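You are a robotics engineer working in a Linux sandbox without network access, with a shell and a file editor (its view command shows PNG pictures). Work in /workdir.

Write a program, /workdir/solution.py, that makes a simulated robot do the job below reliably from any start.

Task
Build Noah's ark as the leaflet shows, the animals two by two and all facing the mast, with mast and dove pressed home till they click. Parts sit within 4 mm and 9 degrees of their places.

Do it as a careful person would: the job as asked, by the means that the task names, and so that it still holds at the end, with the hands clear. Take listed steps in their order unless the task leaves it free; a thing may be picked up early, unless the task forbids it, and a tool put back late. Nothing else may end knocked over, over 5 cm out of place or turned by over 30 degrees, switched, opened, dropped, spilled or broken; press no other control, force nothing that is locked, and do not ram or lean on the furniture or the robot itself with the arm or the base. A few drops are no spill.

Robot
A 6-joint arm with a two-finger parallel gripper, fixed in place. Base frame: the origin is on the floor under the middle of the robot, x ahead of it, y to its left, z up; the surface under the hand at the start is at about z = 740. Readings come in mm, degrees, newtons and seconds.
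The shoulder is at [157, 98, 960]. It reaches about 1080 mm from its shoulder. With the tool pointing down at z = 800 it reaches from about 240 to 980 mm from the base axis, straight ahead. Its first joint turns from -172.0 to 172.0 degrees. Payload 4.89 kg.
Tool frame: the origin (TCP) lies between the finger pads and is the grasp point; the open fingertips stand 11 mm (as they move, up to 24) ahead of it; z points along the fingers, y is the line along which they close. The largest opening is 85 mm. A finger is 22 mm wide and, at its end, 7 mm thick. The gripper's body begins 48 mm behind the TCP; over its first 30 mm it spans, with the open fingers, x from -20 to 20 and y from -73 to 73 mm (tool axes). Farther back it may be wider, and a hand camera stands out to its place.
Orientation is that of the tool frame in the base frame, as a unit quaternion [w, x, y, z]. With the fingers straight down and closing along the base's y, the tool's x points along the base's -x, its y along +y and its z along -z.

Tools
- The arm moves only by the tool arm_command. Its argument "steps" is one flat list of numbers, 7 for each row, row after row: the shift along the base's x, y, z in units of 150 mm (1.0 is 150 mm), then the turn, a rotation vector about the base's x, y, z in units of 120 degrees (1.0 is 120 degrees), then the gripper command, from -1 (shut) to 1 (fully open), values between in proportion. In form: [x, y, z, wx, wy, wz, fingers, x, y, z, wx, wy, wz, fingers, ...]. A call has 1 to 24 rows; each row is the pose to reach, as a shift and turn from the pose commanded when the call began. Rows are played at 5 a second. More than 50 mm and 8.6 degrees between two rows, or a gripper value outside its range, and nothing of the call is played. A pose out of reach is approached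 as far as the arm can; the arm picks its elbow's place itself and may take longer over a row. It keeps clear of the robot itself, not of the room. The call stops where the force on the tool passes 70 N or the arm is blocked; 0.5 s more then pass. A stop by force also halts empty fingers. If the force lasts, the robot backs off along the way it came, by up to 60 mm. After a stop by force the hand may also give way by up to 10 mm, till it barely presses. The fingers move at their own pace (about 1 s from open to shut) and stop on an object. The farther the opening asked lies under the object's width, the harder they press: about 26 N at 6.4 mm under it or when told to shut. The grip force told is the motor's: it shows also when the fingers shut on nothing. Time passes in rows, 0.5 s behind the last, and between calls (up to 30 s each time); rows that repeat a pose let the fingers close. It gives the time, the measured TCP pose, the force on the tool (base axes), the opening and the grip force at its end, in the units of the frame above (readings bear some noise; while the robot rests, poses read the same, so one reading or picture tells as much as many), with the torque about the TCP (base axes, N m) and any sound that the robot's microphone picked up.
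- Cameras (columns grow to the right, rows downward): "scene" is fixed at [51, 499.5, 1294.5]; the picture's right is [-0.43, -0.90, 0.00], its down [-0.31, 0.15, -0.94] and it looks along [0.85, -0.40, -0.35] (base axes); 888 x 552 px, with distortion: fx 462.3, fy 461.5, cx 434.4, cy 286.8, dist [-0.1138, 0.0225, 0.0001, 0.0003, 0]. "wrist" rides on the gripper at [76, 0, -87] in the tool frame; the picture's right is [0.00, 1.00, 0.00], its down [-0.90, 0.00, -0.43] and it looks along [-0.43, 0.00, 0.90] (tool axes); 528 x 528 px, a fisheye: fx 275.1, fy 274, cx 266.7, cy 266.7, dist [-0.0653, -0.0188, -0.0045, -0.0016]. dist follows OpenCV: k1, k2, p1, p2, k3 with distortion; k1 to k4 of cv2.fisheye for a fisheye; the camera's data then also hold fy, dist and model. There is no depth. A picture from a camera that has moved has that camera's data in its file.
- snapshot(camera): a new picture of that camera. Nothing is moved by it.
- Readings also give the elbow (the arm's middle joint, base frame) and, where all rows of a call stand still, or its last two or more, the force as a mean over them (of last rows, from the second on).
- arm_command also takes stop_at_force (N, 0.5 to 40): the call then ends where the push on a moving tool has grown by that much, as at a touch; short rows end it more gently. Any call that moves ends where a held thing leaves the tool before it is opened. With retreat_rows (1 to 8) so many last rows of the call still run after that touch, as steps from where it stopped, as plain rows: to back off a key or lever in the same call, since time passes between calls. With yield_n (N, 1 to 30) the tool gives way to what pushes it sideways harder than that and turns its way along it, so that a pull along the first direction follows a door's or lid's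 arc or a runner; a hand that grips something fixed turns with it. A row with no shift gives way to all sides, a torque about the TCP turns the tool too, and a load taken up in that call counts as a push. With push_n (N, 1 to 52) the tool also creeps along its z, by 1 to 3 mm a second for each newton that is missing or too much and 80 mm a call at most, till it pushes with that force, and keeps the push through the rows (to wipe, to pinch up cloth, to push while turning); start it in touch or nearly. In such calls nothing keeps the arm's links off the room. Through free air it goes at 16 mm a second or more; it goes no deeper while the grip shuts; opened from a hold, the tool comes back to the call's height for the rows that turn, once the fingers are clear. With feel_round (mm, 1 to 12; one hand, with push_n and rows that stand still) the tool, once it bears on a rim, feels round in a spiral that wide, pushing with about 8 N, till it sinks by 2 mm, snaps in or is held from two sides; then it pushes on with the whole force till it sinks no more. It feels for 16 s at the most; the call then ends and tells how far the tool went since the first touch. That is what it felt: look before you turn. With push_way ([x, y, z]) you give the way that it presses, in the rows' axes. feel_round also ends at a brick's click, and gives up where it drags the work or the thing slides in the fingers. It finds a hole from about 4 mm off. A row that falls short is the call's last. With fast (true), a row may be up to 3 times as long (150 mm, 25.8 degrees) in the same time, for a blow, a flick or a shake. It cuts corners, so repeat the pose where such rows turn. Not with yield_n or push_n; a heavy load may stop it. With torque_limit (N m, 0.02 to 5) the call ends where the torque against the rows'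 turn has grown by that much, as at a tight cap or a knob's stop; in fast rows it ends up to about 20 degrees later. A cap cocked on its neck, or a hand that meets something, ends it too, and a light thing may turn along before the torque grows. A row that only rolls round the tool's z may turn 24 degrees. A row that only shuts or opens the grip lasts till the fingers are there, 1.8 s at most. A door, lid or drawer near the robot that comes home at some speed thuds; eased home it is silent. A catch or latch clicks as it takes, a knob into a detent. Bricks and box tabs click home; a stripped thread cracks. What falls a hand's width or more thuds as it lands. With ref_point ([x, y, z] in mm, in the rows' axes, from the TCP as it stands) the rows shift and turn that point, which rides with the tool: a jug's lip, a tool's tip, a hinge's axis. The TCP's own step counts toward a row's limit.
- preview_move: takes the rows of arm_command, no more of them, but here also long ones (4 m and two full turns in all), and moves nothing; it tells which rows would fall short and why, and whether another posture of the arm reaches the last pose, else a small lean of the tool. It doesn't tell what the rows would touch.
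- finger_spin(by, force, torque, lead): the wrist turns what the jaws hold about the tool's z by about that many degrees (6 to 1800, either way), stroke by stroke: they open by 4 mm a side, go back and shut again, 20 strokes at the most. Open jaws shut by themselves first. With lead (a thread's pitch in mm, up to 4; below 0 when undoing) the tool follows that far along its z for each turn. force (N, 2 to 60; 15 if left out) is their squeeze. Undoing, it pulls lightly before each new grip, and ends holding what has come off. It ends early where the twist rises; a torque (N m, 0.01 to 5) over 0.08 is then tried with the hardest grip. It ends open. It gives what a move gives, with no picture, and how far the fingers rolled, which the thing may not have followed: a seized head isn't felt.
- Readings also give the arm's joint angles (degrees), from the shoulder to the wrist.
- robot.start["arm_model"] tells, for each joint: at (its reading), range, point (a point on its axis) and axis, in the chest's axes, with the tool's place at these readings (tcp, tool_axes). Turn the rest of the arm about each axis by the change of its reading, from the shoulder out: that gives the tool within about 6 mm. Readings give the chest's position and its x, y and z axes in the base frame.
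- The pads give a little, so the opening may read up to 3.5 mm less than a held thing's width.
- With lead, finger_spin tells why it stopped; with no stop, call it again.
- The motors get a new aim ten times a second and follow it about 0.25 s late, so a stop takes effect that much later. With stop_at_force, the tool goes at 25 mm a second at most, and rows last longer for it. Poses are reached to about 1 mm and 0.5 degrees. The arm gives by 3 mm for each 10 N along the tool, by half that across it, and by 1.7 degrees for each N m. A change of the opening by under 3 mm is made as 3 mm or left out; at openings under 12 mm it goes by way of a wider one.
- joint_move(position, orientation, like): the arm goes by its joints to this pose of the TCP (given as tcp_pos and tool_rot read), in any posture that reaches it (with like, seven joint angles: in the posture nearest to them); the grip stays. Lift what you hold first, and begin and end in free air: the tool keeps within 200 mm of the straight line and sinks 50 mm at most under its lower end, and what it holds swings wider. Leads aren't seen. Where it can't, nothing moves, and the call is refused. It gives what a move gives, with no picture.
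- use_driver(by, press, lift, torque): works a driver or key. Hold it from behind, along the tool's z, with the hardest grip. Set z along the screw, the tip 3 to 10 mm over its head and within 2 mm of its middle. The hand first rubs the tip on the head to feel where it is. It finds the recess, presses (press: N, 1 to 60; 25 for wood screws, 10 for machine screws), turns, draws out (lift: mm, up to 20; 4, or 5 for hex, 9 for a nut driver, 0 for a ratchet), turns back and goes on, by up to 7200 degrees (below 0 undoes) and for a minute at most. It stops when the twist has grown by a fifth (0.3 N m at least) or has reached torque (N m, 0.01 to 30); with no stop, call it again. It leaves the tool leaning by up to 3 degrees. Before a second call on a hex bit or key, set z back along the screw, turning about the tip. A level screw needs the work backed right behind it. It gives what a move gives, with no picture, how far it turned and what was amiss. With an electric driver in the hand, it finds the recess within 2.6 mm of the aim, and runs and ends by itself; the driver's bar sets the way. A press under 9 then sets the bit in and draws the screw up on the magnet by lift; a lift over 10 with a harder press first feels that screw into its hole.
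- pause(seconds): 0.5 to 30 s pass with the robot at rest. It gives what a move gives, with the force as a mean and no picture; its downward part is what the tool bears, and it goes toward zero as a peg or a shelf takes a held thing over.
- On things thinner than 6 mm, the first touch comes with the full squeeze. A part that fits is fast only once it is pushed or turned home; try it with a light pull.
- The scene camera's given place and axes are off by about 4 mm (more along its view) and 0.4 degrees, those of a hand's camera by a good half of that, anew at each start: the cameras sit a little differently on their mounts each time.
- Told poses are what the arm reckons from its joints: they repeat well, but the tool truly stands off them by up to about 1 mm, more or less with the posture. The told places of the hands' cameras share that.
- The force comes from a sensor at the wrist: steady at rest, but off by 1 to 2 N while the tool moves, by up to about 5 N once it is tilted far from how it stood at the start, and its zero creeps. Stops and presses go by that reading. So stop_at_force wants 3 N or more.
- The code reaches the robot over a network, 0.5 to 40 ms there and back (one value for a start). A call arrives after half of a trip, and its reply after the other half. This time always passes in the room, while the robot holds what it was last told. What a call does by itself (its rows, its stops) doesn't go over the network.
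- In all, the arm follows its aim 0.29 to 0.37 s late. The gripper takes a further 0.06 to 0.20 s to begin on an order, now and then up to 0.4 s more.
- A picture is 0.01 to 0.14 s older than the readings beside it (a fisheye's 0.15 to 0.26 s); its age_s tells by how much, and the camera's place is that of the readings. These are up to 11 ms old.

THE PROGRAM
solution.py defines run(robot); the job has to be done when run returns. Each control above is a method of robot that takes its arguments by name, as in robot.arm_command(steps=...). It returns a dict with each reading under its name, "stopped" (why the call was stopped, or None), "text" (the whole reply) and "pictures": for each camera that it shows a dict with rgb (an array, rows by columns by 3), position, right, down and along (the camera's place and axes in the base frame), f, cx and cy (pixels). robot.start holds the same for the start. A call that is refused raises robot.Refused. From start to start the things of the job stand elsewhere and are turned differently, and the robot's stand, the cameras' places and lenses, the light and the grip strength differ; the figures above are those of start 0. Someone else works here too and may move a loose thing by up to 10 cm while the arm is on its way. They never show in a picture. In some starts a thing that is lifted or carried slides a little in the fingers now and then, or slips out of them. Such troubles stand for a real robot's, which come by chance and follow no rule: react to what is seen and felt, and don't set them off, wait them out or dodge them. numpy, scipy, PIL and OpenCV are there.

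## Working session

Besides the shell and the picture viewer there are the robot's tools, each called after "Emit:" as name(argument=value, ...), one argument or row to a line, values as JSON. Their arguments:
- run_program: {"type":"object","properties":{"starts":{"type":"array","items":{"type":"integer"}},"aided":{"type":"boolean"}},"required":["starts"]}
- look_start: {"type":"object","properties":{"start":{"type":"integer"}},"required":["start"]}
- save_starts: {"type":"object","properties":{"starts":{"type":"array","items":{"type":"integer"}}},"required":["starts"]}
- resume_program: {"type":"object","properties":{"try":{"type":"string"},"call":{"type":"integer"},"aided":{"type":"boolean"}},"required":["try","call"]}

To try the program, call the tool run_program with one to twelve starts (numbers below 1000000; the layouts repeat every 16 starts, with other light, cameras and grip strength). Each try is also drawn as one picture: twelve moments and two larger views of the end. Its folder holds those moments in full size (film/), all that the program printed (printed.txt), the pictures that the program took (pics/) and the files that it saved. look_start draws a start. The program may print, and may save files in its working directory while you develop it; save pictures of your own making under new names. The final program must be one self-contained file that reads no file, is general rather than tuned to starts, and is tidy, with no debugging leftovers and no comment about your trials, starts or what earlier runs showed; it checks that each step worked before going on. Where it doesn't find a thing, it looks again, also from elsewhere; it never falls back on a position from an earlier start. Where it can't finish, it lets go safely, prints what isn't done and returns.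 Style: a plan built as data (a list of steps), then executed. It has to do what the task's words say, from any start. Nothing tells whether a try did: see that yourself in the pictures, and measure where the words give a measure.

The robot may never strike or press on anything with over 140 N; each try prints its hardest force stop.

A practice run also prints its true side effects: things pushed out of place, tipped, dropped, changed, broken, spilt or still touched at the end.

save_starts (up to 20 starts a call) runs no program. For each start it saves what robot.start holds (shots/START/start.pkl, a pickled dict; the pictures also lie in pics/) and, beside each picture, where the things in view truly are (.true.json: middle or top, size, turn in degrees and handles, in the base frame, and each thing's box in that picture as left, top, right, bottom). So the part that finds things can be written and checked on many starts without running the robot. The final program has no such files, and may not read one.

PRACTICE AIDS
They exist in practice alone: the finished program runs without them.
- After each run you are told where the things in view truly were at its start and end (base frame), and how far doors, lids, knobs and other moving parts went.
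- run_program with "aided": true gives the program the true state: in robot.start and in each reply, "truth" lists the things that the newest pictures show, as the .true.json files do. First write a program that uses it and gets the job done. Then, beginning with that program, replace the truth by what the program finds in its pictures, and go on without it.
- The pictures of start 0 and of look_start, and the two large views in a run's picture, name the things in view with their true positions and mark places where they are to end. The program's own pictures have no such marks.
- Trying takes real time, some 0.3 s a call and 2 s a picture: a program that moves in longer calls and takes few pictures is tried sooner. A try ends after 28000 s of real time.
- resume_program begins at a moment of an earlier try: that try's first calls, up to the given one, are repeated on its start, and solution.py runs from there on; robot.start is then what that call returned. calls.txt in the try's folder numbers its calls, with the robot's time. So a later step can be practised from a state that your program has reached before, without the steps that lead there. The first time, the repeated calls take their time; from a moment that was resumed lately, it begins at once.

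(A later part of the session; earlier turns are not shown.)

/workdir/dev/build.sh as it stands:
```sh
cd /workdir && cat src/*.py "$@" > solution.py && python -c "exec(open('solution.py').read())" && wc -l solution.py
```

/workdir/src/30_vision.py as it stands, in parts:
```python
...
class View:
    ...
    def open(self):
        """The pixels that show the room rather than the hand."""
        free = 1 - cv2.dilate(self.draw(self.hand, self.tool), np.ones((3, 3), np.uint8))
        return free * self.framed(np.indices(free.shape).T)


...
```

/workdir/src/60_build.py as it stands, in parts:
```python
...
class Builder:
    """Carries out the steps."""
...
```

Emit:
run_program(
  starts=[1,2,3],
  aided=true,
)

```text
start 1: the program ran to its end; ended at 735 s after 443 calls; force stops 0; side effects: none; picture: runs/008_start1/film.png
truly, at the start (base frame, mm): ark hull middle [767.0, 189.0, 763.0], turned -41.0 degrees; cabin gable middle [421.0, 387.0, 782.0], turned -42.0 degrees; cabin wall middle [458.0, 428.0, 764.0], turned -42.0 degrees; cabin gable middle [495.0, 468.0, 782.0], turned -42.0 degrees; cabin wall middle [532.0, 509.0, 764.0], turned -42.0 degrees; cabin roof middle [1090.0, -67.0, 766.0], turned -55.0 degrees; wooden sheep middle [562.0, 152.0, 760.0], turned 94.0 degrees; wooden giraffe middle [708.0, 422.0, 782.0], turned 172.0 degrees; wooden lion middle [681.0, 79.0, 764.0], turned 20.0 degrees; wooden elephant middle [619.0, 15.0, 764.0], turned -28.0 degrees; wooden lion middle [789.0, -66.0, 764.0], turned -106.0 degrees; wooden elephant middle [497.0, 280.0, 764.0], turned -84.0 degrees; wooden sheep middle [616.0, 84.0, 760.0], turned -123.0 degrees; wooden giraffe middle [536.0, 82.0, 782.0], turned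 104.0 degrees; blue peg doll middle [721.0, -85.0, 767.0], turned -43.0 degrees; purple peg doll middle [841.0, -129.0, 767.0], turned 12.0 degrees
truly, at the end (base frame, mm): ark hull middle [767.0, 189.0, 763.0], turned -41.0 degrees; cabin wall middle [785.0, 208.0, 805.0], turned -41.0 degrees; cabin gable middle [740.0, 212.0, 813.0], turned 49.0 degrees; cabin wall middle [751.0, 169.0, 805.0], turned -41.0 degrees; cabin roof middle [767.0, 189.0, 843.0], turned 139.0 degrees; wooden sheep middle [679.0, 300.0, 796.0], turned -40.0 degrees; wooden giraffe middle [853.0, 150.0, 818.0], turned -41.0 degrees; wooden lion middle [891.0, 117.0, 800.0], turned -40.0 degrees; wooden elephant middle [683.0, 225.0, 800.0], turned -41.0 degrees; wooden lion middle [857.0, 77.0, 800.0], turned -40.0 degrees; wooden elephant middle [719.0, 266.0, 800.0], turned -40.0 degrees; wooden sheep middle [644.0, 260.0, 796.0], turned -41.0 degrees; wooden giraffe middle [819.0, 109.0, 818.0], turned -41.0 degrees; blue peg doll middle [611.0, 295.0, 803.0], turned -40.0 degrees; purple peg doll middle [639.0, 326.0, 803.0], turned -40.0 degrees; lookout ring middle [909.0, 67.0, 866.0], turned -69.0 degrees
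96]
#79    refit rack [-0.82, -0.26, -0.0] [0.0, -0.0, 0.03] 0.99
   refit rainbow [0.31, 0.36, 0.01] [-0.11, 0.01, -0.18] 0.88
   grip 8.1 [-0.13, -0.33, 0.52] [0.19, 0.23, -0.52]
#80    in hand [0.02, 0.04, -0.44] [-0.09, -0.1, -0.24] 0.99
   refit hull [0.3, -0.02, 0.0] [-0.0, 0.0, -0.05] 0.97
   feel 0 0 True [-0.5, 0.4, 0.8] [0.88, 0.6, 0.85]
#81    refit rainbow [0.05, 0.35, 0.86] [-0.33, 0.08, 0.74] 0.86
   placed rainbow [0.05, 0.35, 1.71] 0.81
#82 #83 #84 #85    refit hull [-0.1, -0.05, 0.0] [0.0, -0.0, 0.05] 0.95
   refit gable [-0.01, -0.46, -0.75] [-0.22, 0.09, -0.0] 0.94
   placed gable [0.66, -0.01, -0.04] 0.39
   refit gable [-0.29, 0.2, 0.02] [0.1, 0.08, -0.38] 0.83
   placed gable [0.42, -0.16, 1.47] 0.61
   refit wall [0.19, 0.0, -1.5] [0.25, 0.17, 0.1] 0.92
   placed wall [0.48, -0.07, 0.24] 0.49
   refit wall [0.56, 0.26, -1.74] [0.12, -0.25, 0.28] 0.9
   placed wall [0.91, 0.45, 0.09] 0.3
   refit roof [-0.53, 0.38, -1.18] [0.18, -0.26, 0.04] 0.92
   placed roof [-0.81, 0.25, 0.28] 0.15
   refit giraffe [0.38, 0.3, 1.1] [0.32, -1.09, -0.11] 0.85
   placed giraffe [-0.88, -0.23, 1.15] 0.57
   refit giraffe [0.75, -0.21, -0.11] [-0.49, -0.75, 0.28] 0.83
   placed giraffe [-0.11, -0.37, 1.2] 0.68
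   refit elephant [1.44, -0.1, -2.03] [0.05, -0.19, -0.29] 0.82
   placed elephant [0.08, 0.36, 0.77] 0.44
   refit elephant [0.09, -0.49, -0.48] [-0.79, -0.15, 0.14] 0.81
   placed elephant [-0.38, -0.63, 0.69] 0.8
   refit lion [-0.15, -0.51, 0.05] [-0.72, -0.23, 1.44] 0.89
   placed lion [-0.51, -0.58, 0.26] 1.21
   refit lion [-0.57, -1.09, 0.13] [-1.32, -0.05, 0.07] 0.84
   placed lion [-0.48, -1.03, 0.68] 1.6
   refit sheep [0.53, 0.13, -1.13] [0.66, -0.39, -1.02] 0.78
   placed sheep [0.03, 0.04, 1.2] 0.91
   refit sheep [-0.17, 0.59, -0.71] [0.76, -0.53, -0.46] 0.85
   placed sheep [-0.21, 0.41, 0.99] 1.11
   refit purple doll [-0.38, -0.22, -0.76] [-0.19, -0.45, -0.0] 0.98
   placed purple doll [-0.25, -1.11, 1.27] 0.49
   refit blue doll [-0.25, -0.14, -0.19] [-0.5, 0.06, 0.0] 0.86
   placed blue doll [-0.62, -0.42, 2.43] 0.56
   refit mast [-0.2, 0.22, -1.51] [-0.1, 0.01, 0.0] 0.94
   placed mast [0.34, 0.17, -1.93] 0.15
   refit ring [0.46, 0.34, -0.74] [-0.51, -0.46, -0.0] 0.95
   placed ring [0.04, 0.62, 0.56] 1.35
   refit dove [0.32, 0.41, -1.32] [0.29, 0.3, 0.25] 0.84
   placed dove [0.29, 0.71, -0.01] 0.34
   refit rainbow [-0.05, -0.49, -1.02] [-0.15, 0.16, -0.58] 0.94
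   placed rainbow [0.0, -0.14, 0.7] 0.55
The ark is built.

start 2: the program ran to its end; ended at 808 s after 475 calls; force stops 0; side effects: none; picture: runs/008_start2/film.png
truly, at the start (base frame, mm): ark hull middle [654.0, 338.0, 763.0], turned -43.0 degrees; cabin gable middle [272.0, 429.0, 782.0], turned -30.0 degrees; cabin wall middle [300.0, 477.0, 764.0], turned -30.0 degrees; cabin gable middle [327.0, 525.0, 782.0], turned -30.0 degrees; cabin wall middle [354.0, 573.0, 764.0], turned -30.0 degrees; cabin roof middle [887.0, 108.0, 766.0], turned 77.0 degrees; wooden sheep middle [420.0, 232.0, 760.0], turned -30.0 degrees; wooden giraffe middle [509.0, 593.0, 782.0], turned 116.0 degrees; wooden lion middle [371.0, 299.0, 764.0], turned -179.0 degrees; wooden elephant middle [373.0, 363.0, 764.0], turned 47.0 degrees; wooden lion middle [454.0, 370.0, 764.0], turned -104.0 degrees; wooden elephant middle [461.0, 275.0, 764.0], turned -137.0 degrees; wooden sheep middle [589.0, 40.0, 760.0], turned -133.0 degrees; wooden giraffe middle [534.0, 155.0, 782.0], turned -115.0 degrees; blue peg doll middle [659.0, 145.0, 767.0], turned -115.0 degrees; purple peg doll middle [643.0, 58.0, 767.0], turned -175.0 degrees
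truly, at the end (base frame, mm): ark hull middle [654.0, 338.0, 763.0], turned -43.0 degrees; cabin gable middle [680.0, 313.0, 813.0], turned 47.0 degrees; cabin wall middle [672.0, 357.0, 805.0], turned -44.0 degrees; cabin gable middle [628.0, 363.0, 813.0], turned 47.0 degrees; cabin wall middle [636.0, 319.0, 805.0], turned -43.0 degrees; cabin roof middle [654.0, 338.0, 843.0], turned -43.0 degrees; wooden sheep middle [533.0, 414.0, 796.0], turned -43.0 degrees; wooden giraffe middle [701.0, 256.0, 818.0], turned -44.0 degrees; wooden lion middle [738.0, 222.0, 800.0], turned -43.0 degrees; wooden elephant middle [609.0, 418.0, 800.0], turned -43.0 degrees; wooden lion middle [776.0, 261.0, 800.0], turned -43.0 degrees; wooden elephant middle [572.0, 379.0, 800.0], turned -43.0 degrees; wooden sheep middle [571.0, 453.0, 796.0], turned -43.0 degrees; wooden giraffe middle [739.0, 295.0, 818.0], turned -44.0 degrees; blue peg doll middle [504.0, 451.0, 803.0], turned -41.0 degrees; purple peg doll middle [532.0, 482.0, 803.0], turned -45.0 degrees
4]
#86    in hand [0.08, -0.14, -5.65] [-0.0, -0.37, 0.09] 0.9
   refit hull [0.93, -0.15, 0.0] [-0.0, 0.0, -0.01] 0.93
   feel 0 0 True [0.2, -0.2, 1.0] [-0.02, 0.39, 2.63]
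   pushed [-0.55, -0.53, 6.93] 908.5 None
   eased [-0.4, -0.3, 4.7] 908.5
   eased [-0.6, -0.5, 3.4] 908.5
   ease [-0.6, -0.5, 3.4] [-0.09, 0.08, 2.33] [-0.33, 0.08, 0.13]
#87    refit rainbow [-0.29, 0.64, 0.38] [-0.4, -0.32, 1.59] 0.64
   placed rainbow [-0.29, 0.64, 2.72] 1.67
#88 #89 #90 #91    refit hull [-0.66, -0.13, -0.0] [0.0, -0.0, 0.05] 0.93
   refit gable [-0.25, -0.44, -1.22] [-0.14, -0.01, 0.41] 0.87
   placed gable [0.42, -0.4, 0.38] 0.48
   refit gable [0.02, -0.11, -0.01] [0.29, 0.2, 0.04] 0.71
   placed gable [-0.17, -0.06, 2.67] 0.3
   refit wall [-0.12, -0.05, -0.02] [0.03, -0.03, -0.07] 0.92
   placed wall [-0.11, -0.43, 0.74] 0.38
   refit wall [0.59, -0.35, -0.74] [-0.01, 0.24, 0.06] 0.88
   placed wall [0.86, -0.62, 0.39] 0.28
   refit roof [0.35, 0.87, -0.27] [0.29, -0.6, 0.05] 0.89
   placed roof [0.24, 0.19, 0.44] 0.25
   refit giraffe [0.68, 0.29, -0.45] [0.44, -0.42, 0.0] 0.83
   placed giraffe [0.26, 0.42, 1.32] 0.63
   refit giraffe [0.42, -0.73, 1.44] [-0.7, -1.68, -1.01] 0.81
   placed giraffe [-0.68, -1.33, 1.48] 1.12
   refit elephant [2.09, -0.42, -2.29] [-0.5, 0.53, -1.03] 0.77
   placed elephant [-0.26, 0.04, 0.58] 1.08
   refit elephant [1.04, -0.45, -1.4] [-0.57, 0.48, -0.26] 0.78
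   placed elephant [-1.05, -0.62, 0.6] 1.4
   refit lion [-0.15, -0.17, 1.04] [-0.13, -0.13, 0.99] 0.77
   placed lion [-0.1, -0.48, 0.92] 1.67
   refit lion [0.38, -0.9, 1.29] [-1.14, 0.42, 0.52] 0.84
   placed lion [0.13, -0.9, 0.94] 1.41
   refit sheep [0.54, -0.64, -0.03] [-0.12, -0.58, 0.09] 0.81
   placed sheep [0.39, -1.03, 1.36] 0.74
   refit sheep [0.27, 0.27, 0.22] [0.27, -0.28, -0.39] 0.83
   placed sheep [-0.04, -0.42, 1.02] 0.74
   refit purple doll [-0.4, -0.09, 0.57] [-0.07, -0.34, -0.0] 0.97
   placed purple doll [-0.3, -0.96, 1.34] 0.32
   refit blue doll [0.55, -0.23, 0.66] [0.36, 0.2, 0.0] 0.83
   placed blue doll [0.48, -0.32, 2.17] 0.32
   refit mast [-0.45, 0.35, -1.7] [0.47, -0.03, 0.0] 0.91
   placed mast [0.08, 0.31, -2.09] 0.44
   refit ring [-0.01, 0.09, -0.89] [0.22, -0.65, -0.0] 0.94
   placed ring [-0.23, 0.12, 0.64] 1.06
   refit dove [0.2, 0.22, -1.78] [-0.13, 0.01, 0.64] 0.81
   placed dove [0.04, 0.29, -0.3] 0.79
   refit rainbow [0.9, -1.63, -2.14] [-0.11, 0.4, -1.29] 0.93
   placed rainbow [0.67, -0.98, 0.59] 0.59
The ark is built.

start 3: the program ran to its end; ended at 750 s after 439 calls; force stops 0; side effects: none; picture: runs/008_start3/film.png
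truly, at the start (base frame, mm): ark hull middle [656.0, 327.0, 763.0], turned -47.0 degrees; cabin gable middle [262.0, 431.0, 782.0], turned -45.0 degrees; cabin wall middle [300.0, 470.0, 764.0], turned -45.0 degrees; cabin gable middle [339.0, 509.0, 782.0], turned -45.0 degrees; cabin wall middle [378.0, 548.0, 764.0], turned -45.0 degrees; cabin roof middle [847.0, 48.0, 766.0], turned -35.0 degrees; wooden sheep middle [278.0, 599.0, 760.0], turned 12.0 degrees; wooden giraffe middle [468.0, 672.0, 782.0], turned -118.0 degrees; wooden lion middle [581.0, 217.0, 764.0], turned 145.0 degrees; wooden elephant middle [648.0, 37.0, 764.0], turned -147.0 degrees; wooden lion middle [390.0, 398.0, 764.0], turned -47.0 degrees; wooden elephant middle [312.0, 339.0, 764.0], turned 54.0 degrees; wooden sheep middle [473.0, 285.0, 760.0], turned -169.0 degrees; wooden giraffe middle [444.0, 212.0, 782.0], turned -67.0 degrees; blue peg doll middle [539.0, 278.0, 767.0], turned 54.0 degrees; purple peg doll middle [618.0, -27.0, 767.0], turned -12.0 degrees
truly, at the end (base frame, mm): ark hull middle [656.0, 327.0, 763.0], turned -47.0 degrees; cabin wall middle [675.0, 345.0, 805.0], turned -47.0 degrees; cabin gable middle [631.0, 354.0, 813.0], turned 43.0 degrees; cabin wall middle [637.0, 309.0, 805.0], turned -47.0 degrees; cabin roof middle [656.0, 327.0, 843.0], turned 133.0 degrees; wooden sheep middle [541.0, 411.0, 796.0], turned -47.0 degrees; wooden giraffe middle [738.0, 279.0, 818.0], turned -47.0 degrees; wooden lion middle [772.0, 243.0, 800.0], turned -47.0 degrees; wooden elephant middle [577.0, 373.0, 800.0], turned -47.0 degrees; wooden lion middle [733.0, 206.0, 800.0], turned -47.0 degrees; wooden elephant middle [617.0, 410.0, 800.0], turned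 -47.0 degrees; wooden sheep middle [581.0, 447.0, 796.0], turned -47.0 degrees; wooden giraffe middle [698.0, 242.0, 818.0], turned -47.0 degrees; blue peg doll middle [513.0, 450.0, 803.0], turned -41.0 degrees; purple peg doll middle [544.0, 479.0, 803.0], turned -49.0 degrees; lookout ring middle [783.0, 191.0, 866.0], turned 86.0 degrees
   in hand [-0.01, -0.12, 0.66] [-0.03, 0.17, -0.18] 0.89
   refit hull [0.65, -0.0, 0.0] [-0.0, 0.0, -0.02] 0.98
   feel 0 0 True [1.4, -0.8, 1.4] [-0.13, 0.17, 2.01]
   pushed [0.37, -0.44, 6.79] 901.8 None
   eased [0.5, -1.2, 5.3] 901.8
   eased [1.8, -0.6, 4.0] 901.8
   ease [1.8, -0.6, 4.0] [0.05, 0.51, 1.71] [-0.13, -0.43, -0.36]
#84    refit rainbow [-0.03, 0.55, -0.43] [-0.58, -0.01, 1.77] 0.64
   placed rainbow [-0.03, 0.55, 1.28] 1.87
#85 #86 #87 #88    refit hull [-0.41, -0.02, -0.0] [0.0, 0.0, 0.05] 0.93
   refit gable [-0.71, 0.02, -1.32] [-0.31, -0.17, -0.27] 0.89
   placed gable [0.66, -0.3, -0.12] 0.6
   refit gable [-0.21, 0.02, 0.01] [0.26, 0.11, -0.19] 0.83
   placed gable [-0.4, -0.21, 1.62] 0.31
   refit wall [0.27, 0.04, -0.93] [-0.18, 0.11, 0.08] 0.95
   placed wall [-0.34, -0.43, 0.08] 0.19
   refit wall [0.53, -0.08, -1.54] [0.72, -0.22, -0.26] 0.83
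   placed wall [0.07, -0.24, -0.32] 0.99
   refit roof [0.21, 0.4, -0.53] [0.22, -0.59, -0.01] 0.96
   placed roof [0.41, 0.21, 0.36] 0.21
   refit giraffe [0.68, 0.94, -0.45] [0.62, -0.64, 0.34] 0.86
   placed giraffe [0.06, 0.61, 0.94] 0.74
   refit giraffe [0.92, -0.41, 1.01] [-0.43, -0.7, -0.4] 0.83
   placed giraffe [-0.13, -1.12, 1.14] 1.0
   refit elephant [0.28, 0.07, 0.27] [-0.7, -0.36, -0.54] 0.8
   placed elephant [0.0, 0.14, 0.38] 0.86
   refit elephant [0.74, -1.0, -1.83] [-1.36, 0.64, -0.61] 0.81
   placed elephant [-0.89, -0.35, 0.21] 1.09
   refit lion [-0.22, 0.11, -0.12] [0.03, -0.56, 0.77] 0.82
   placed lion [-0.29, 0.12, 0.09] 1.2
   refit lion [0.04, -0.61, -0.3] [-1.13, -0.37, -0.42] 0.83
   placed lion [-0.01, -0.67, 0.4] 1.74
   refit sheep [-0.47, -0.25, -1.85] [-0.08, -0.28, -0.8] 0.84
   placed sheep [0.32, -0.62, 0.82] 0.81
   refit sheep [-0.28, 0.16, 0.41] [0.11, -0.5, -0.85] 0.85
   placed sheep [-0.77, -0.04, 0.81] 0.71
   refit purple doll [-0.31, -0.36, -0.31] [-0.34, -0.08, -0.0] 0.97
   placed purple doll [-0.6, -0.25, 1.22] 0.24
   refit blue doll [-0.07, -0.2, -0.36] [-0.33, 0.08, 0.0] 0.87
   placed blue doll [-0.46, -0.13, 1.81] 0.67
   refit mast [-0.06, 0.23, -2.29] [0.05, -0.06, 0.0] 0.93
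   placed mast [0.48, 0.31, -2.43] 0.04
   refit ring [0.65, 0.34, -1.18] [-0.28, -0.61, 0.0] 0.94
   placed ring [0.18, 0.63, 0.4] 0.92
   refit dove [0.59, 0.27, -2.35] [0.05, 0.1, -0.11] 0.86
   placed dove [0.41, 0.57, -0.34] 0.11
   refit rainbow [0.57, -0.81, -0.79] [0.23, -0.13, -1.85] 0.93
   placed rainbow [0.57, -0.25, 0.51] 0.39
The ark is built.
```

View /workdir/runs/008_start2/film.png

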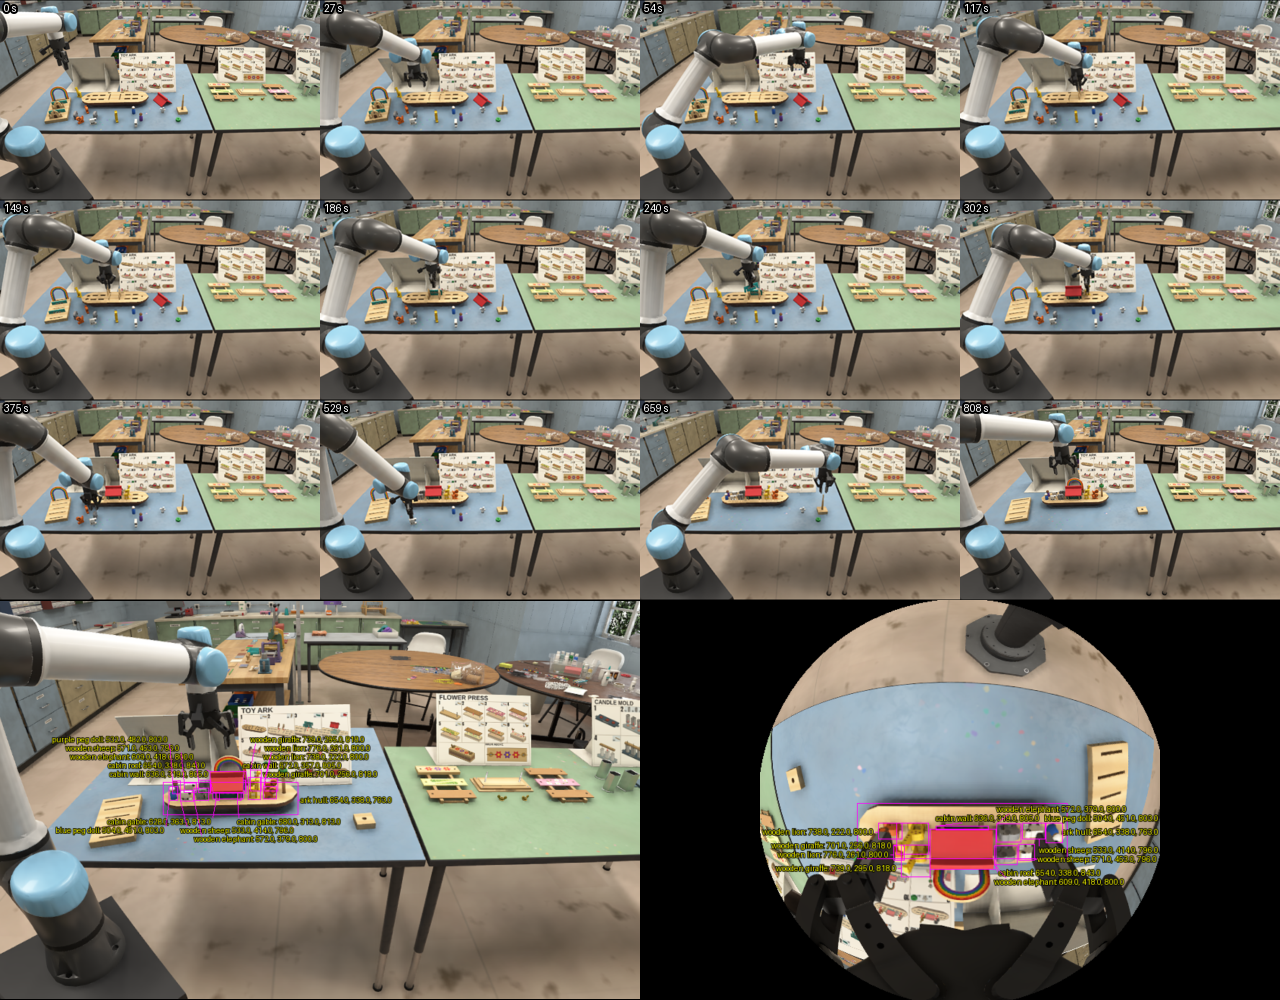

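```bash
cd /workdir; for s in 1 2 3; do echo == $s; grep -nE "^(#[0-9]+ )*[a-z ]+: |LOST|STOP|heard|^hull|hull \[0" runs/008_start$s/printed.txt | grep -v refit | cut -c1-200; grep -E "in hand" runs/008_start$s/printed.txt | sed 's/.*in hand//' | awk -F'[][, ]+' '{ if ($4<-1.8 || $4>1.8 || $8<0.7) print }'; done
```

```text
== 1
2:#3 #4 #5 #6 #7 #8 hull [0.86, 0.98] [767.71, 188.16, 740.0] -40.64 [1.19, 1.34, -1.78, 0.13, 0.06, 0.3, 0.0, -0.01, -0.0, -0.01, -0.0, -0.0, 0.38, 0.83]
219:   heard snap
241:   heard snap
 [-0.03, 0.07, -2.23] [0.0, -0.02, -0.01] 0.77
 [0.02, 0.21, -4.26] [0.01, -0.03, -0.03] 0.96
 [-0.02, 0.07, -2.13] [0.02, 0.1, 0.04] 0.97
 [-0.01, 0.04, -3.03] [0.0, 0.16, 0.0] 0.98
== 2
2:#3 #4 #5 #6 #7 #8 hull [0.87, 0.98] [653.93, 337.51, 740.0] -43.4 [-0.66, 1.21, 1.98, -0.08, 0.1, -0.14, -0.0, 0.0, -0.0, 0.0, 0.0, 0.0, 0.3, 0.8]
148:   heard thud
149:STOP stopped in row 20: the held thing left the tool; the commanded pose is now the measured one 0.0 thud
150:LOST lion [547.74, 261.15, 885.03]
151:lion: it is not in the fingers
240:   heard snap
255:   heard pop
258:   heard snap
271:   heard snap
 [-0.01, -0.13, 2.1] [0.04, 0.04, 0.0] 0.78
 [-0.13, -0.17, -4.82] [0.06, 0.54, 0.07] 0.69
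 [-0.0, -0.25, -5.97] [0.02, 0.0, -0.04] 0.78
 [-0.03, -0.16, -2.72] [-0.01, 0.04, -0.02] 0.83
 [-0.03, -0.07, -3.64] [0.01, 0.02, 0.0] 0.8
 [0.08, -0.14, -5.65] [-0.0, -0.37, 0.09] 0.9
== 3
2:#3 #4 #5 #6 #7 #8 hull [0.86, 0.98] [655.71, 327.53, 740.0] -47.05 [-0.24, 0.41, -0.42, 0.08, 0.34, 0.12, -0.0, -0.0, -0.0, 0.0, 0.0, 0.0, 0.29, 0.62]
216:   heard snap
241:   heard snap
 [0.01, 0.08, 1.87] [0.03, -0.01, -0.03] 0.86
 [-0.04, -0.02, -1.91] [-0.0, -0.02, -0.05] 0.74
 [-0.01, -0.0, -5.53] [0.01, 0.04, -0.08] 0.81
 [0.02, -0.01, -5.35] [-0.0, 0.09, -0.04] 0.8
```

```bash
cd /workdir && sed -n 142,165p runs/008_start2/printed.txt | cut -c1-200; echo ...; sed -n 230,290p runs/008_start2/printed.txt | cut -c1-200
```

```text
   feel 0 0 False [0.1, 0.1, 0.3] [0.11, 0.37, -3.51]
#49    refit lion [0.05, -0.31, -0.13] [-0.43, 0.3, 0.57] 0.97
   placed lion [0.05, -0.31, -0.13] 0.78
lion t 416.8 grasp [-0.0, 0.0, 38.49] 0.0 [738.36, 220.83, 775.86]
#50    refit lion [0.26, 0.15, -0.05] [-0.01, -0.02, 0.15] 0.82
   grip 14.0 [-0.1, -0.01, 0.59] [0.16, 0.47, -0.51]
   heard thud
STOP stopped in row 20: the held thing left the tool; the commanded pose is now the measured one 0.0 thud
LOST lion [547.74, 261.15, 885.03]
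lion: it is not in the fingers
#51 #52 #53   found lion [516.01, 248.48, 757.84] 94.51 85.45 0.91
lion t 451.1 grasp [6.12, -0.0, 40.84] 3.12 [738.36, 220.83, 775.86]
#54    refit lion [-1.15, -0.11, 0.01] [0.04, 0.0, 0.2] 0.94
   grip 14.0 [1.57, 0.11, 1.96] [0.48, 0.04, 0.38]
#55    in hand [-0.03, -0.3, 0.09] [0.0, 0.09, -0.06] 0.79
   refit hull [-0.56, -0.01, 0.0] [0.0, -0.0, -0.08] 0.96
   feel 0 0 True [-0.3, 0.6, -0.3] [-0.14, -0.01, 7.66]
   pushed [-0.7, 1.54, 5.86] 817.7 None
   eased [-0.6, 0.8, 2.9] 817.8
   eased [-0.4, 1.0, 3.9] 817.7
   eased [0.0, 0.9, 0.7] 817.8
   ease [0.0, 0.9, 0.7] [-0.79, -0.11, 0.63] [-0.15, -0.04, -0.11]
#56    refit lion [-0.21, 0.01, -0.99] [0.22, -1.48, -0.36] 0.88
   placed lion [-0.21, 0.01, -0.36] 1.54
...
mast t 654.4 grasp [-0.0, 0.0, 81.5] 0.0 [790.42, 209.15, 775.82]
#76    refit stand [-0.04, 0.35, -0.0] [0.0, -0.0, -0.06] 1.0
   refit mast [-0.18, -0.15, -0.01] [-0.0, -0.03, 0.0] 0.84
   grip 12.0 [0.26, -0.61, 0.35] [0.43, 0.79, 0.48]
#77    in hand [-0.01, -0.15, 1.38] [-0.18, 0.08, 0.0] 0.89
   refit hull [-0.34, -0.25, 0.0] [0.0, 0.0, -0.11] 0.94
   feel 0 0 True [0.0, -0.6, 1.3] [0.56, -0.03, 2.68]
   pushed [-0.72, -0.45, 7.26] 858.8 None
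   eased [0.9, -0.7, 3.9] 859.2
   ease [0.9, -0.7, 3.9] [0.53, -0.01, 2.78] [-0.07, 0.43, 0.27]
   heard snap
   pushed [-1.96, -0.52, 20.37] 852.6 None
   eased [0.6, -1.0, 13.0] 852.6
   eased [1.6, -1.1, 10.8] 852.6
   eased [2.2, -0.8, 6.5] 852.6
   press [2.2, -0.8, 6.5] [0.33, 0.22, -3.82] [0.08, 0.5, 0.27] 1
#78    refit mast [0.53, -0.04, -0.39] [-0.04, -0.06, -0.0] 0.88
   placed mast [0.53, -0.04, -0.39] 0.07
ring t 689.3 grasp [-0.0, 0.0, 27.16] 0.0 [789.82, 208.89, 857.82]
#79    refit ring [0.37, 0.19, 0.05] [0.0, -0.01, -0.0] 1.0
   grip 31.6 [0.01, -0.42, 0.51] [0.25, 0.12, -0.26]
#80    in hand [-0.0, -0.22, 1.43] [-0.02, 0.03, -0.0] 0.91
   refit hull [-0.25, 0.21, 0.0] [-0.0, -0.0, -0.0] 0.98
   feel 0 0 True [-0.1, -0.4, 0.6] [0.62, 0.17, 1.61]
   pushed [-0.71, 0.22, 7.5] 884.9 None
   heard pop
   eased [0.4, -0.3, 2.9] 884.9
   ease [0.4, -0.3, 2.9] [0.14, -0.85, 1.61] [-0.38, -0.31, -0.24]
   heard snap
#81    refit ring [-0.22, 0.04, -0.08] [-0.06, -0.39, 0.0] 1.0
   placed ring [-0.22, 0.04, 1.53] 0.4
dove t 718.2 grasp [-0.0, 0.0, 42.5] 0.0 [789.8, 209.18, 889.82]
#82    refit dove [-0.09, 0.16, 0.02] [-0.01, 0.0, 0.56] 0.81
   grip 12.0 [0.4, -0.93, 0.45] [-0.13, -0.11, 0.04]
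#83    in hand [0.02, -0.26, 0.61] [-0.01, -0.08, -0.03] 0.83
   refit hull [-0.05, -0.04, 0.0] [-0.0, -0.0, -0.01] 0.94
   feel 0 0 True [0.1, -0.3, 1.6] [0.37, 0.28, 1.75]
   pushed [0.15, -0.85, 7.29] 933.4 None
   eased [0.4, -0.1, 5.0] 933.4
   eased [0.4, -0.3, 3.3] 933.5
   ease [0.4, -0.3, 3.3] [0.3, 0.21, 1.75] [0.2, -0.18, -0.0]
   heard snap
   pushed [-0.35, -0.96, 20.68] 928.0 None
   eased [0.6, -1.7, 13.8] 927.9
   eased [0.3, -1.1, 8.9] 927.9
   eased [1.2, -1.7, 7.9] 927.9
   press [1.2, -1.7, 7.9] [0.17, 0.14, -3.85] [0.11, -0.4, -0.0] 3
#84    refit dove [-0.16, 0.07, 1.47] [-0.03, -0.32, 0.07] 0.78
   placed dove [-0.16, 0.07, 1.47] 0.33
rainbow t 758.6 grasp [-0.0, 0.0, 124.47] 0.0 [695.16, 381.4, 776.0]
#85    refit rack [1.15, -0.63, -0.0] [0.0, 0.0, 0.02] 0.98
   refit rainbow [-0.58, 0.11, -0.01] [0.23, -0.02, 0.22] 0.86
   grip 8.1 [0.28, -0.44, 0.34] [0.63, 0.4, 0.04]
#86    in hand [0.08, -0.14, -5.65] [-0.0, -0.37, 0.09] 0.9
   refit hull [0.93, -0.15, 0.0] [-0.0, 0.0, -0.01] 0.93
   feel 0 0 True [0.2, -0.2, 1.0] [-0.02, 0.39, 2.63]
   pushed [-0.55, -0.53, 6.93] 908.5 None
   eased [-0.4, -0.3, 4.7] 908.5
   eased [-0.6, -0.5, 3.4] 908.5
   ease [-0.6, -0.5, 3.4] [-0.09, 0.08, 2.33] [-0.33, 0.08, 0.13]
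#87    refit rainbow [-0.29, 0.64, 0.38] [-0.4, -0.32, 1.59] 0.64
```

```bash
cd /workdir && sed -n 210,252p runs/008_start1/printed.txt | cut -c1-200
```

```text
   eased [0.1, 0.0, 4.4] 860.5
   eased [0.1, -0.1, 4.7] 860.5
   eased [0.7, -0.1, 1.0] 860.6
   ease [0.7, -0.1, 1.0] [-0.64, 0.05, 1.95] [0.04, 0.45, 0.07]
   pushed [-0.19, 0.04, 7.23] 860.4 None
   eased [1.1, 0.2, 4.5] 860.5
   eased [1.2, 0.7, 4.7] 860.5
   eased [1.9, -1.3, 2.9] 860.5
   ease [1.9, -1.3, 2.9] [-0.53, 0.17, 1.86] [-0.09, 0.14, 0.19]
   heard snap
   pushed [-0.57, -0.66, 21.75] 859.2 None
   eased [1.9, -1.3, 13.0] 859.2
   eased [2.7, -0.8, 10.3] 859.2
   eased [0.8, -1.1, 9.0] 859.2
   press [0.8, -1.1, 9.0] [0.56, 0.44, 0.57] [-0.02, -0.01, 0.2] 1
#72    refit mast [0.54, -0.05, -0.98] [-0.05, -0.04, 0.0] 0.93
   placed mast [0.54, -0.05, -0.42] 0.06
ring t 638.4 grasp [-2.84, 0.0, 28.93] 1.5 [909.1, 66.52, 858.16]
#73    refit ring [-0.16, 0.44, 0.04] [0.0, -0.01, 0.0] 1.0
   grip 31.6 [0.1, 0.07, 0.48] [0.06, 0.16, 0.08]
#74    in hand [0.03, 0.02, 0.04] [0.01, 0.07, -0.0] 0.95
   refit hull [-0.08, 0.23, 0.0] [-0.0, -0.0, 0.0] 0.94
   feel 0 0 True [0.0, -0.4, 1.3] [0.41, 0.72, 0.46]
#75    refit ring [-0.43, 0.29, 0.84] [-0.2, -0.69, 0.0] 1.0
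   placed ring [-0.43, 0.29, 1.3] 0.72
dove t 663.3 grasp [-0.0, 0.0, 42.5] 0.0 [909.19, 66.79, 890.16]
#76    refit dove [-0.11, -0.42, 0.0] [0.01, -0.01, -0.18] 0.8
   grip 12.0 [-0.25, -0.06, 0.15] [-0.14, -0.42, 0.14]
#77    in hand [0.01, 0.01, -0.04] [-0.06, -0.32, 0.0] 0.88
   refit hull [0.27, -0.43, 0.0] [-0.0, -0.0, 0.01] 0.99
   feel 0 0 True [-0.4, -0.1, 1.3] [0.44, -0.05, 0.86]
   heard snap
   pushed [-1.27, 0.18, 21.56] 932.1 None
   eased [-0.5, 0.2, 14.8] 932.0
   eased [-0.5, 0.4, 8.0] 932.0
   eased [-0.3, 0.5, 3.6] 932.0
   press [-0.3, 0.5, 3.6] [0.55, 0.64, -0.84] [0.13, 0.04, -0.29] 2
#78    refit dove [-0.04, 0.3, 1.31] [0.02, -0.43, -0.19] 0.85
   placed dove [-0.04, 0.3, 1.31] 0.47
rainbow t 690.7 grasp [-0.0, 0.0, 124.47] 0.0 [806.43, 233.59, 775.96]
#79    refit rack [-0.82, -0.26, -0.0] [0.0, -0.0, 0.03] 0.99
   refit rainbow [0.31, 0.36, 0.01] [-0.11, 0.01, -0.18] 0.88
   grip 8.1 [-0.13, -0.33, 0.52] [0.19, 0.23, -0.52]
```

```bash
cd /workdir && cat > dev/tail.py <<'EOF'


import pickle, traceback, builtins
_picture, _run, _N, _F = Builder.picture, run, [0], []
def _out(*items, end="\n"):
    if not _F: _F.append(open("log.txt", "w"))
    builtins.print(*items, end=end, file=_F[0], flush=True)
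def log(*items):
    _out(*(np.round(np.float64(i), 2).tolist() if isinstance(i, (np.ndarray, float, np.floating)) else i for i in items))
def print(*items):
    _out("!!", *items); builtins.print(*items)
def _pic(self):
    v = _picture(self)
    pickle.dump(dict(rgb=v.rgb, lens=v.lens.__dict__, told=v.told, reading=v.reading, tool=v.tool, pose=v.pose, gap=v.gap, truth=self.arm.reply.get("truth"),
                     things=[(t.name, t.pose) for t in self.scene.things], holders=[self.scene.things.index(t.holder) if t.holder in self.scene.things else -1 for t in self.scene.things],
                     table=self.scene.table and self.scene.table.corners, held=self.held and (self.held.name, self.in_hand), t=self.arm.reply["t"],
                     eye=dict(self.eye.__dict__)), open(f"v{_N[0]:03d}.pkl", "wb"))
    _out(f"#{_N[0]}", end=" "); _N[0] += 1
    return v
Builder.picture = _pic
EOF
cat > dev/ev.sh <<'EOF'
# events of runs: sh dev/ev.sh 009
for d in /workdir/runs/$1*; do echo "== $(basename $d)"; grep -nE "!!|LOST|STOP|heard" $d/log.txt | sed 's/; the commanded.*one//' | cut -c1-130 | tr '\n' '|' | sed 's/   heard //g'; echo; done
EOF
sh dev/build.sh dev/tail.py
```

```text
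1684 solution.py
```

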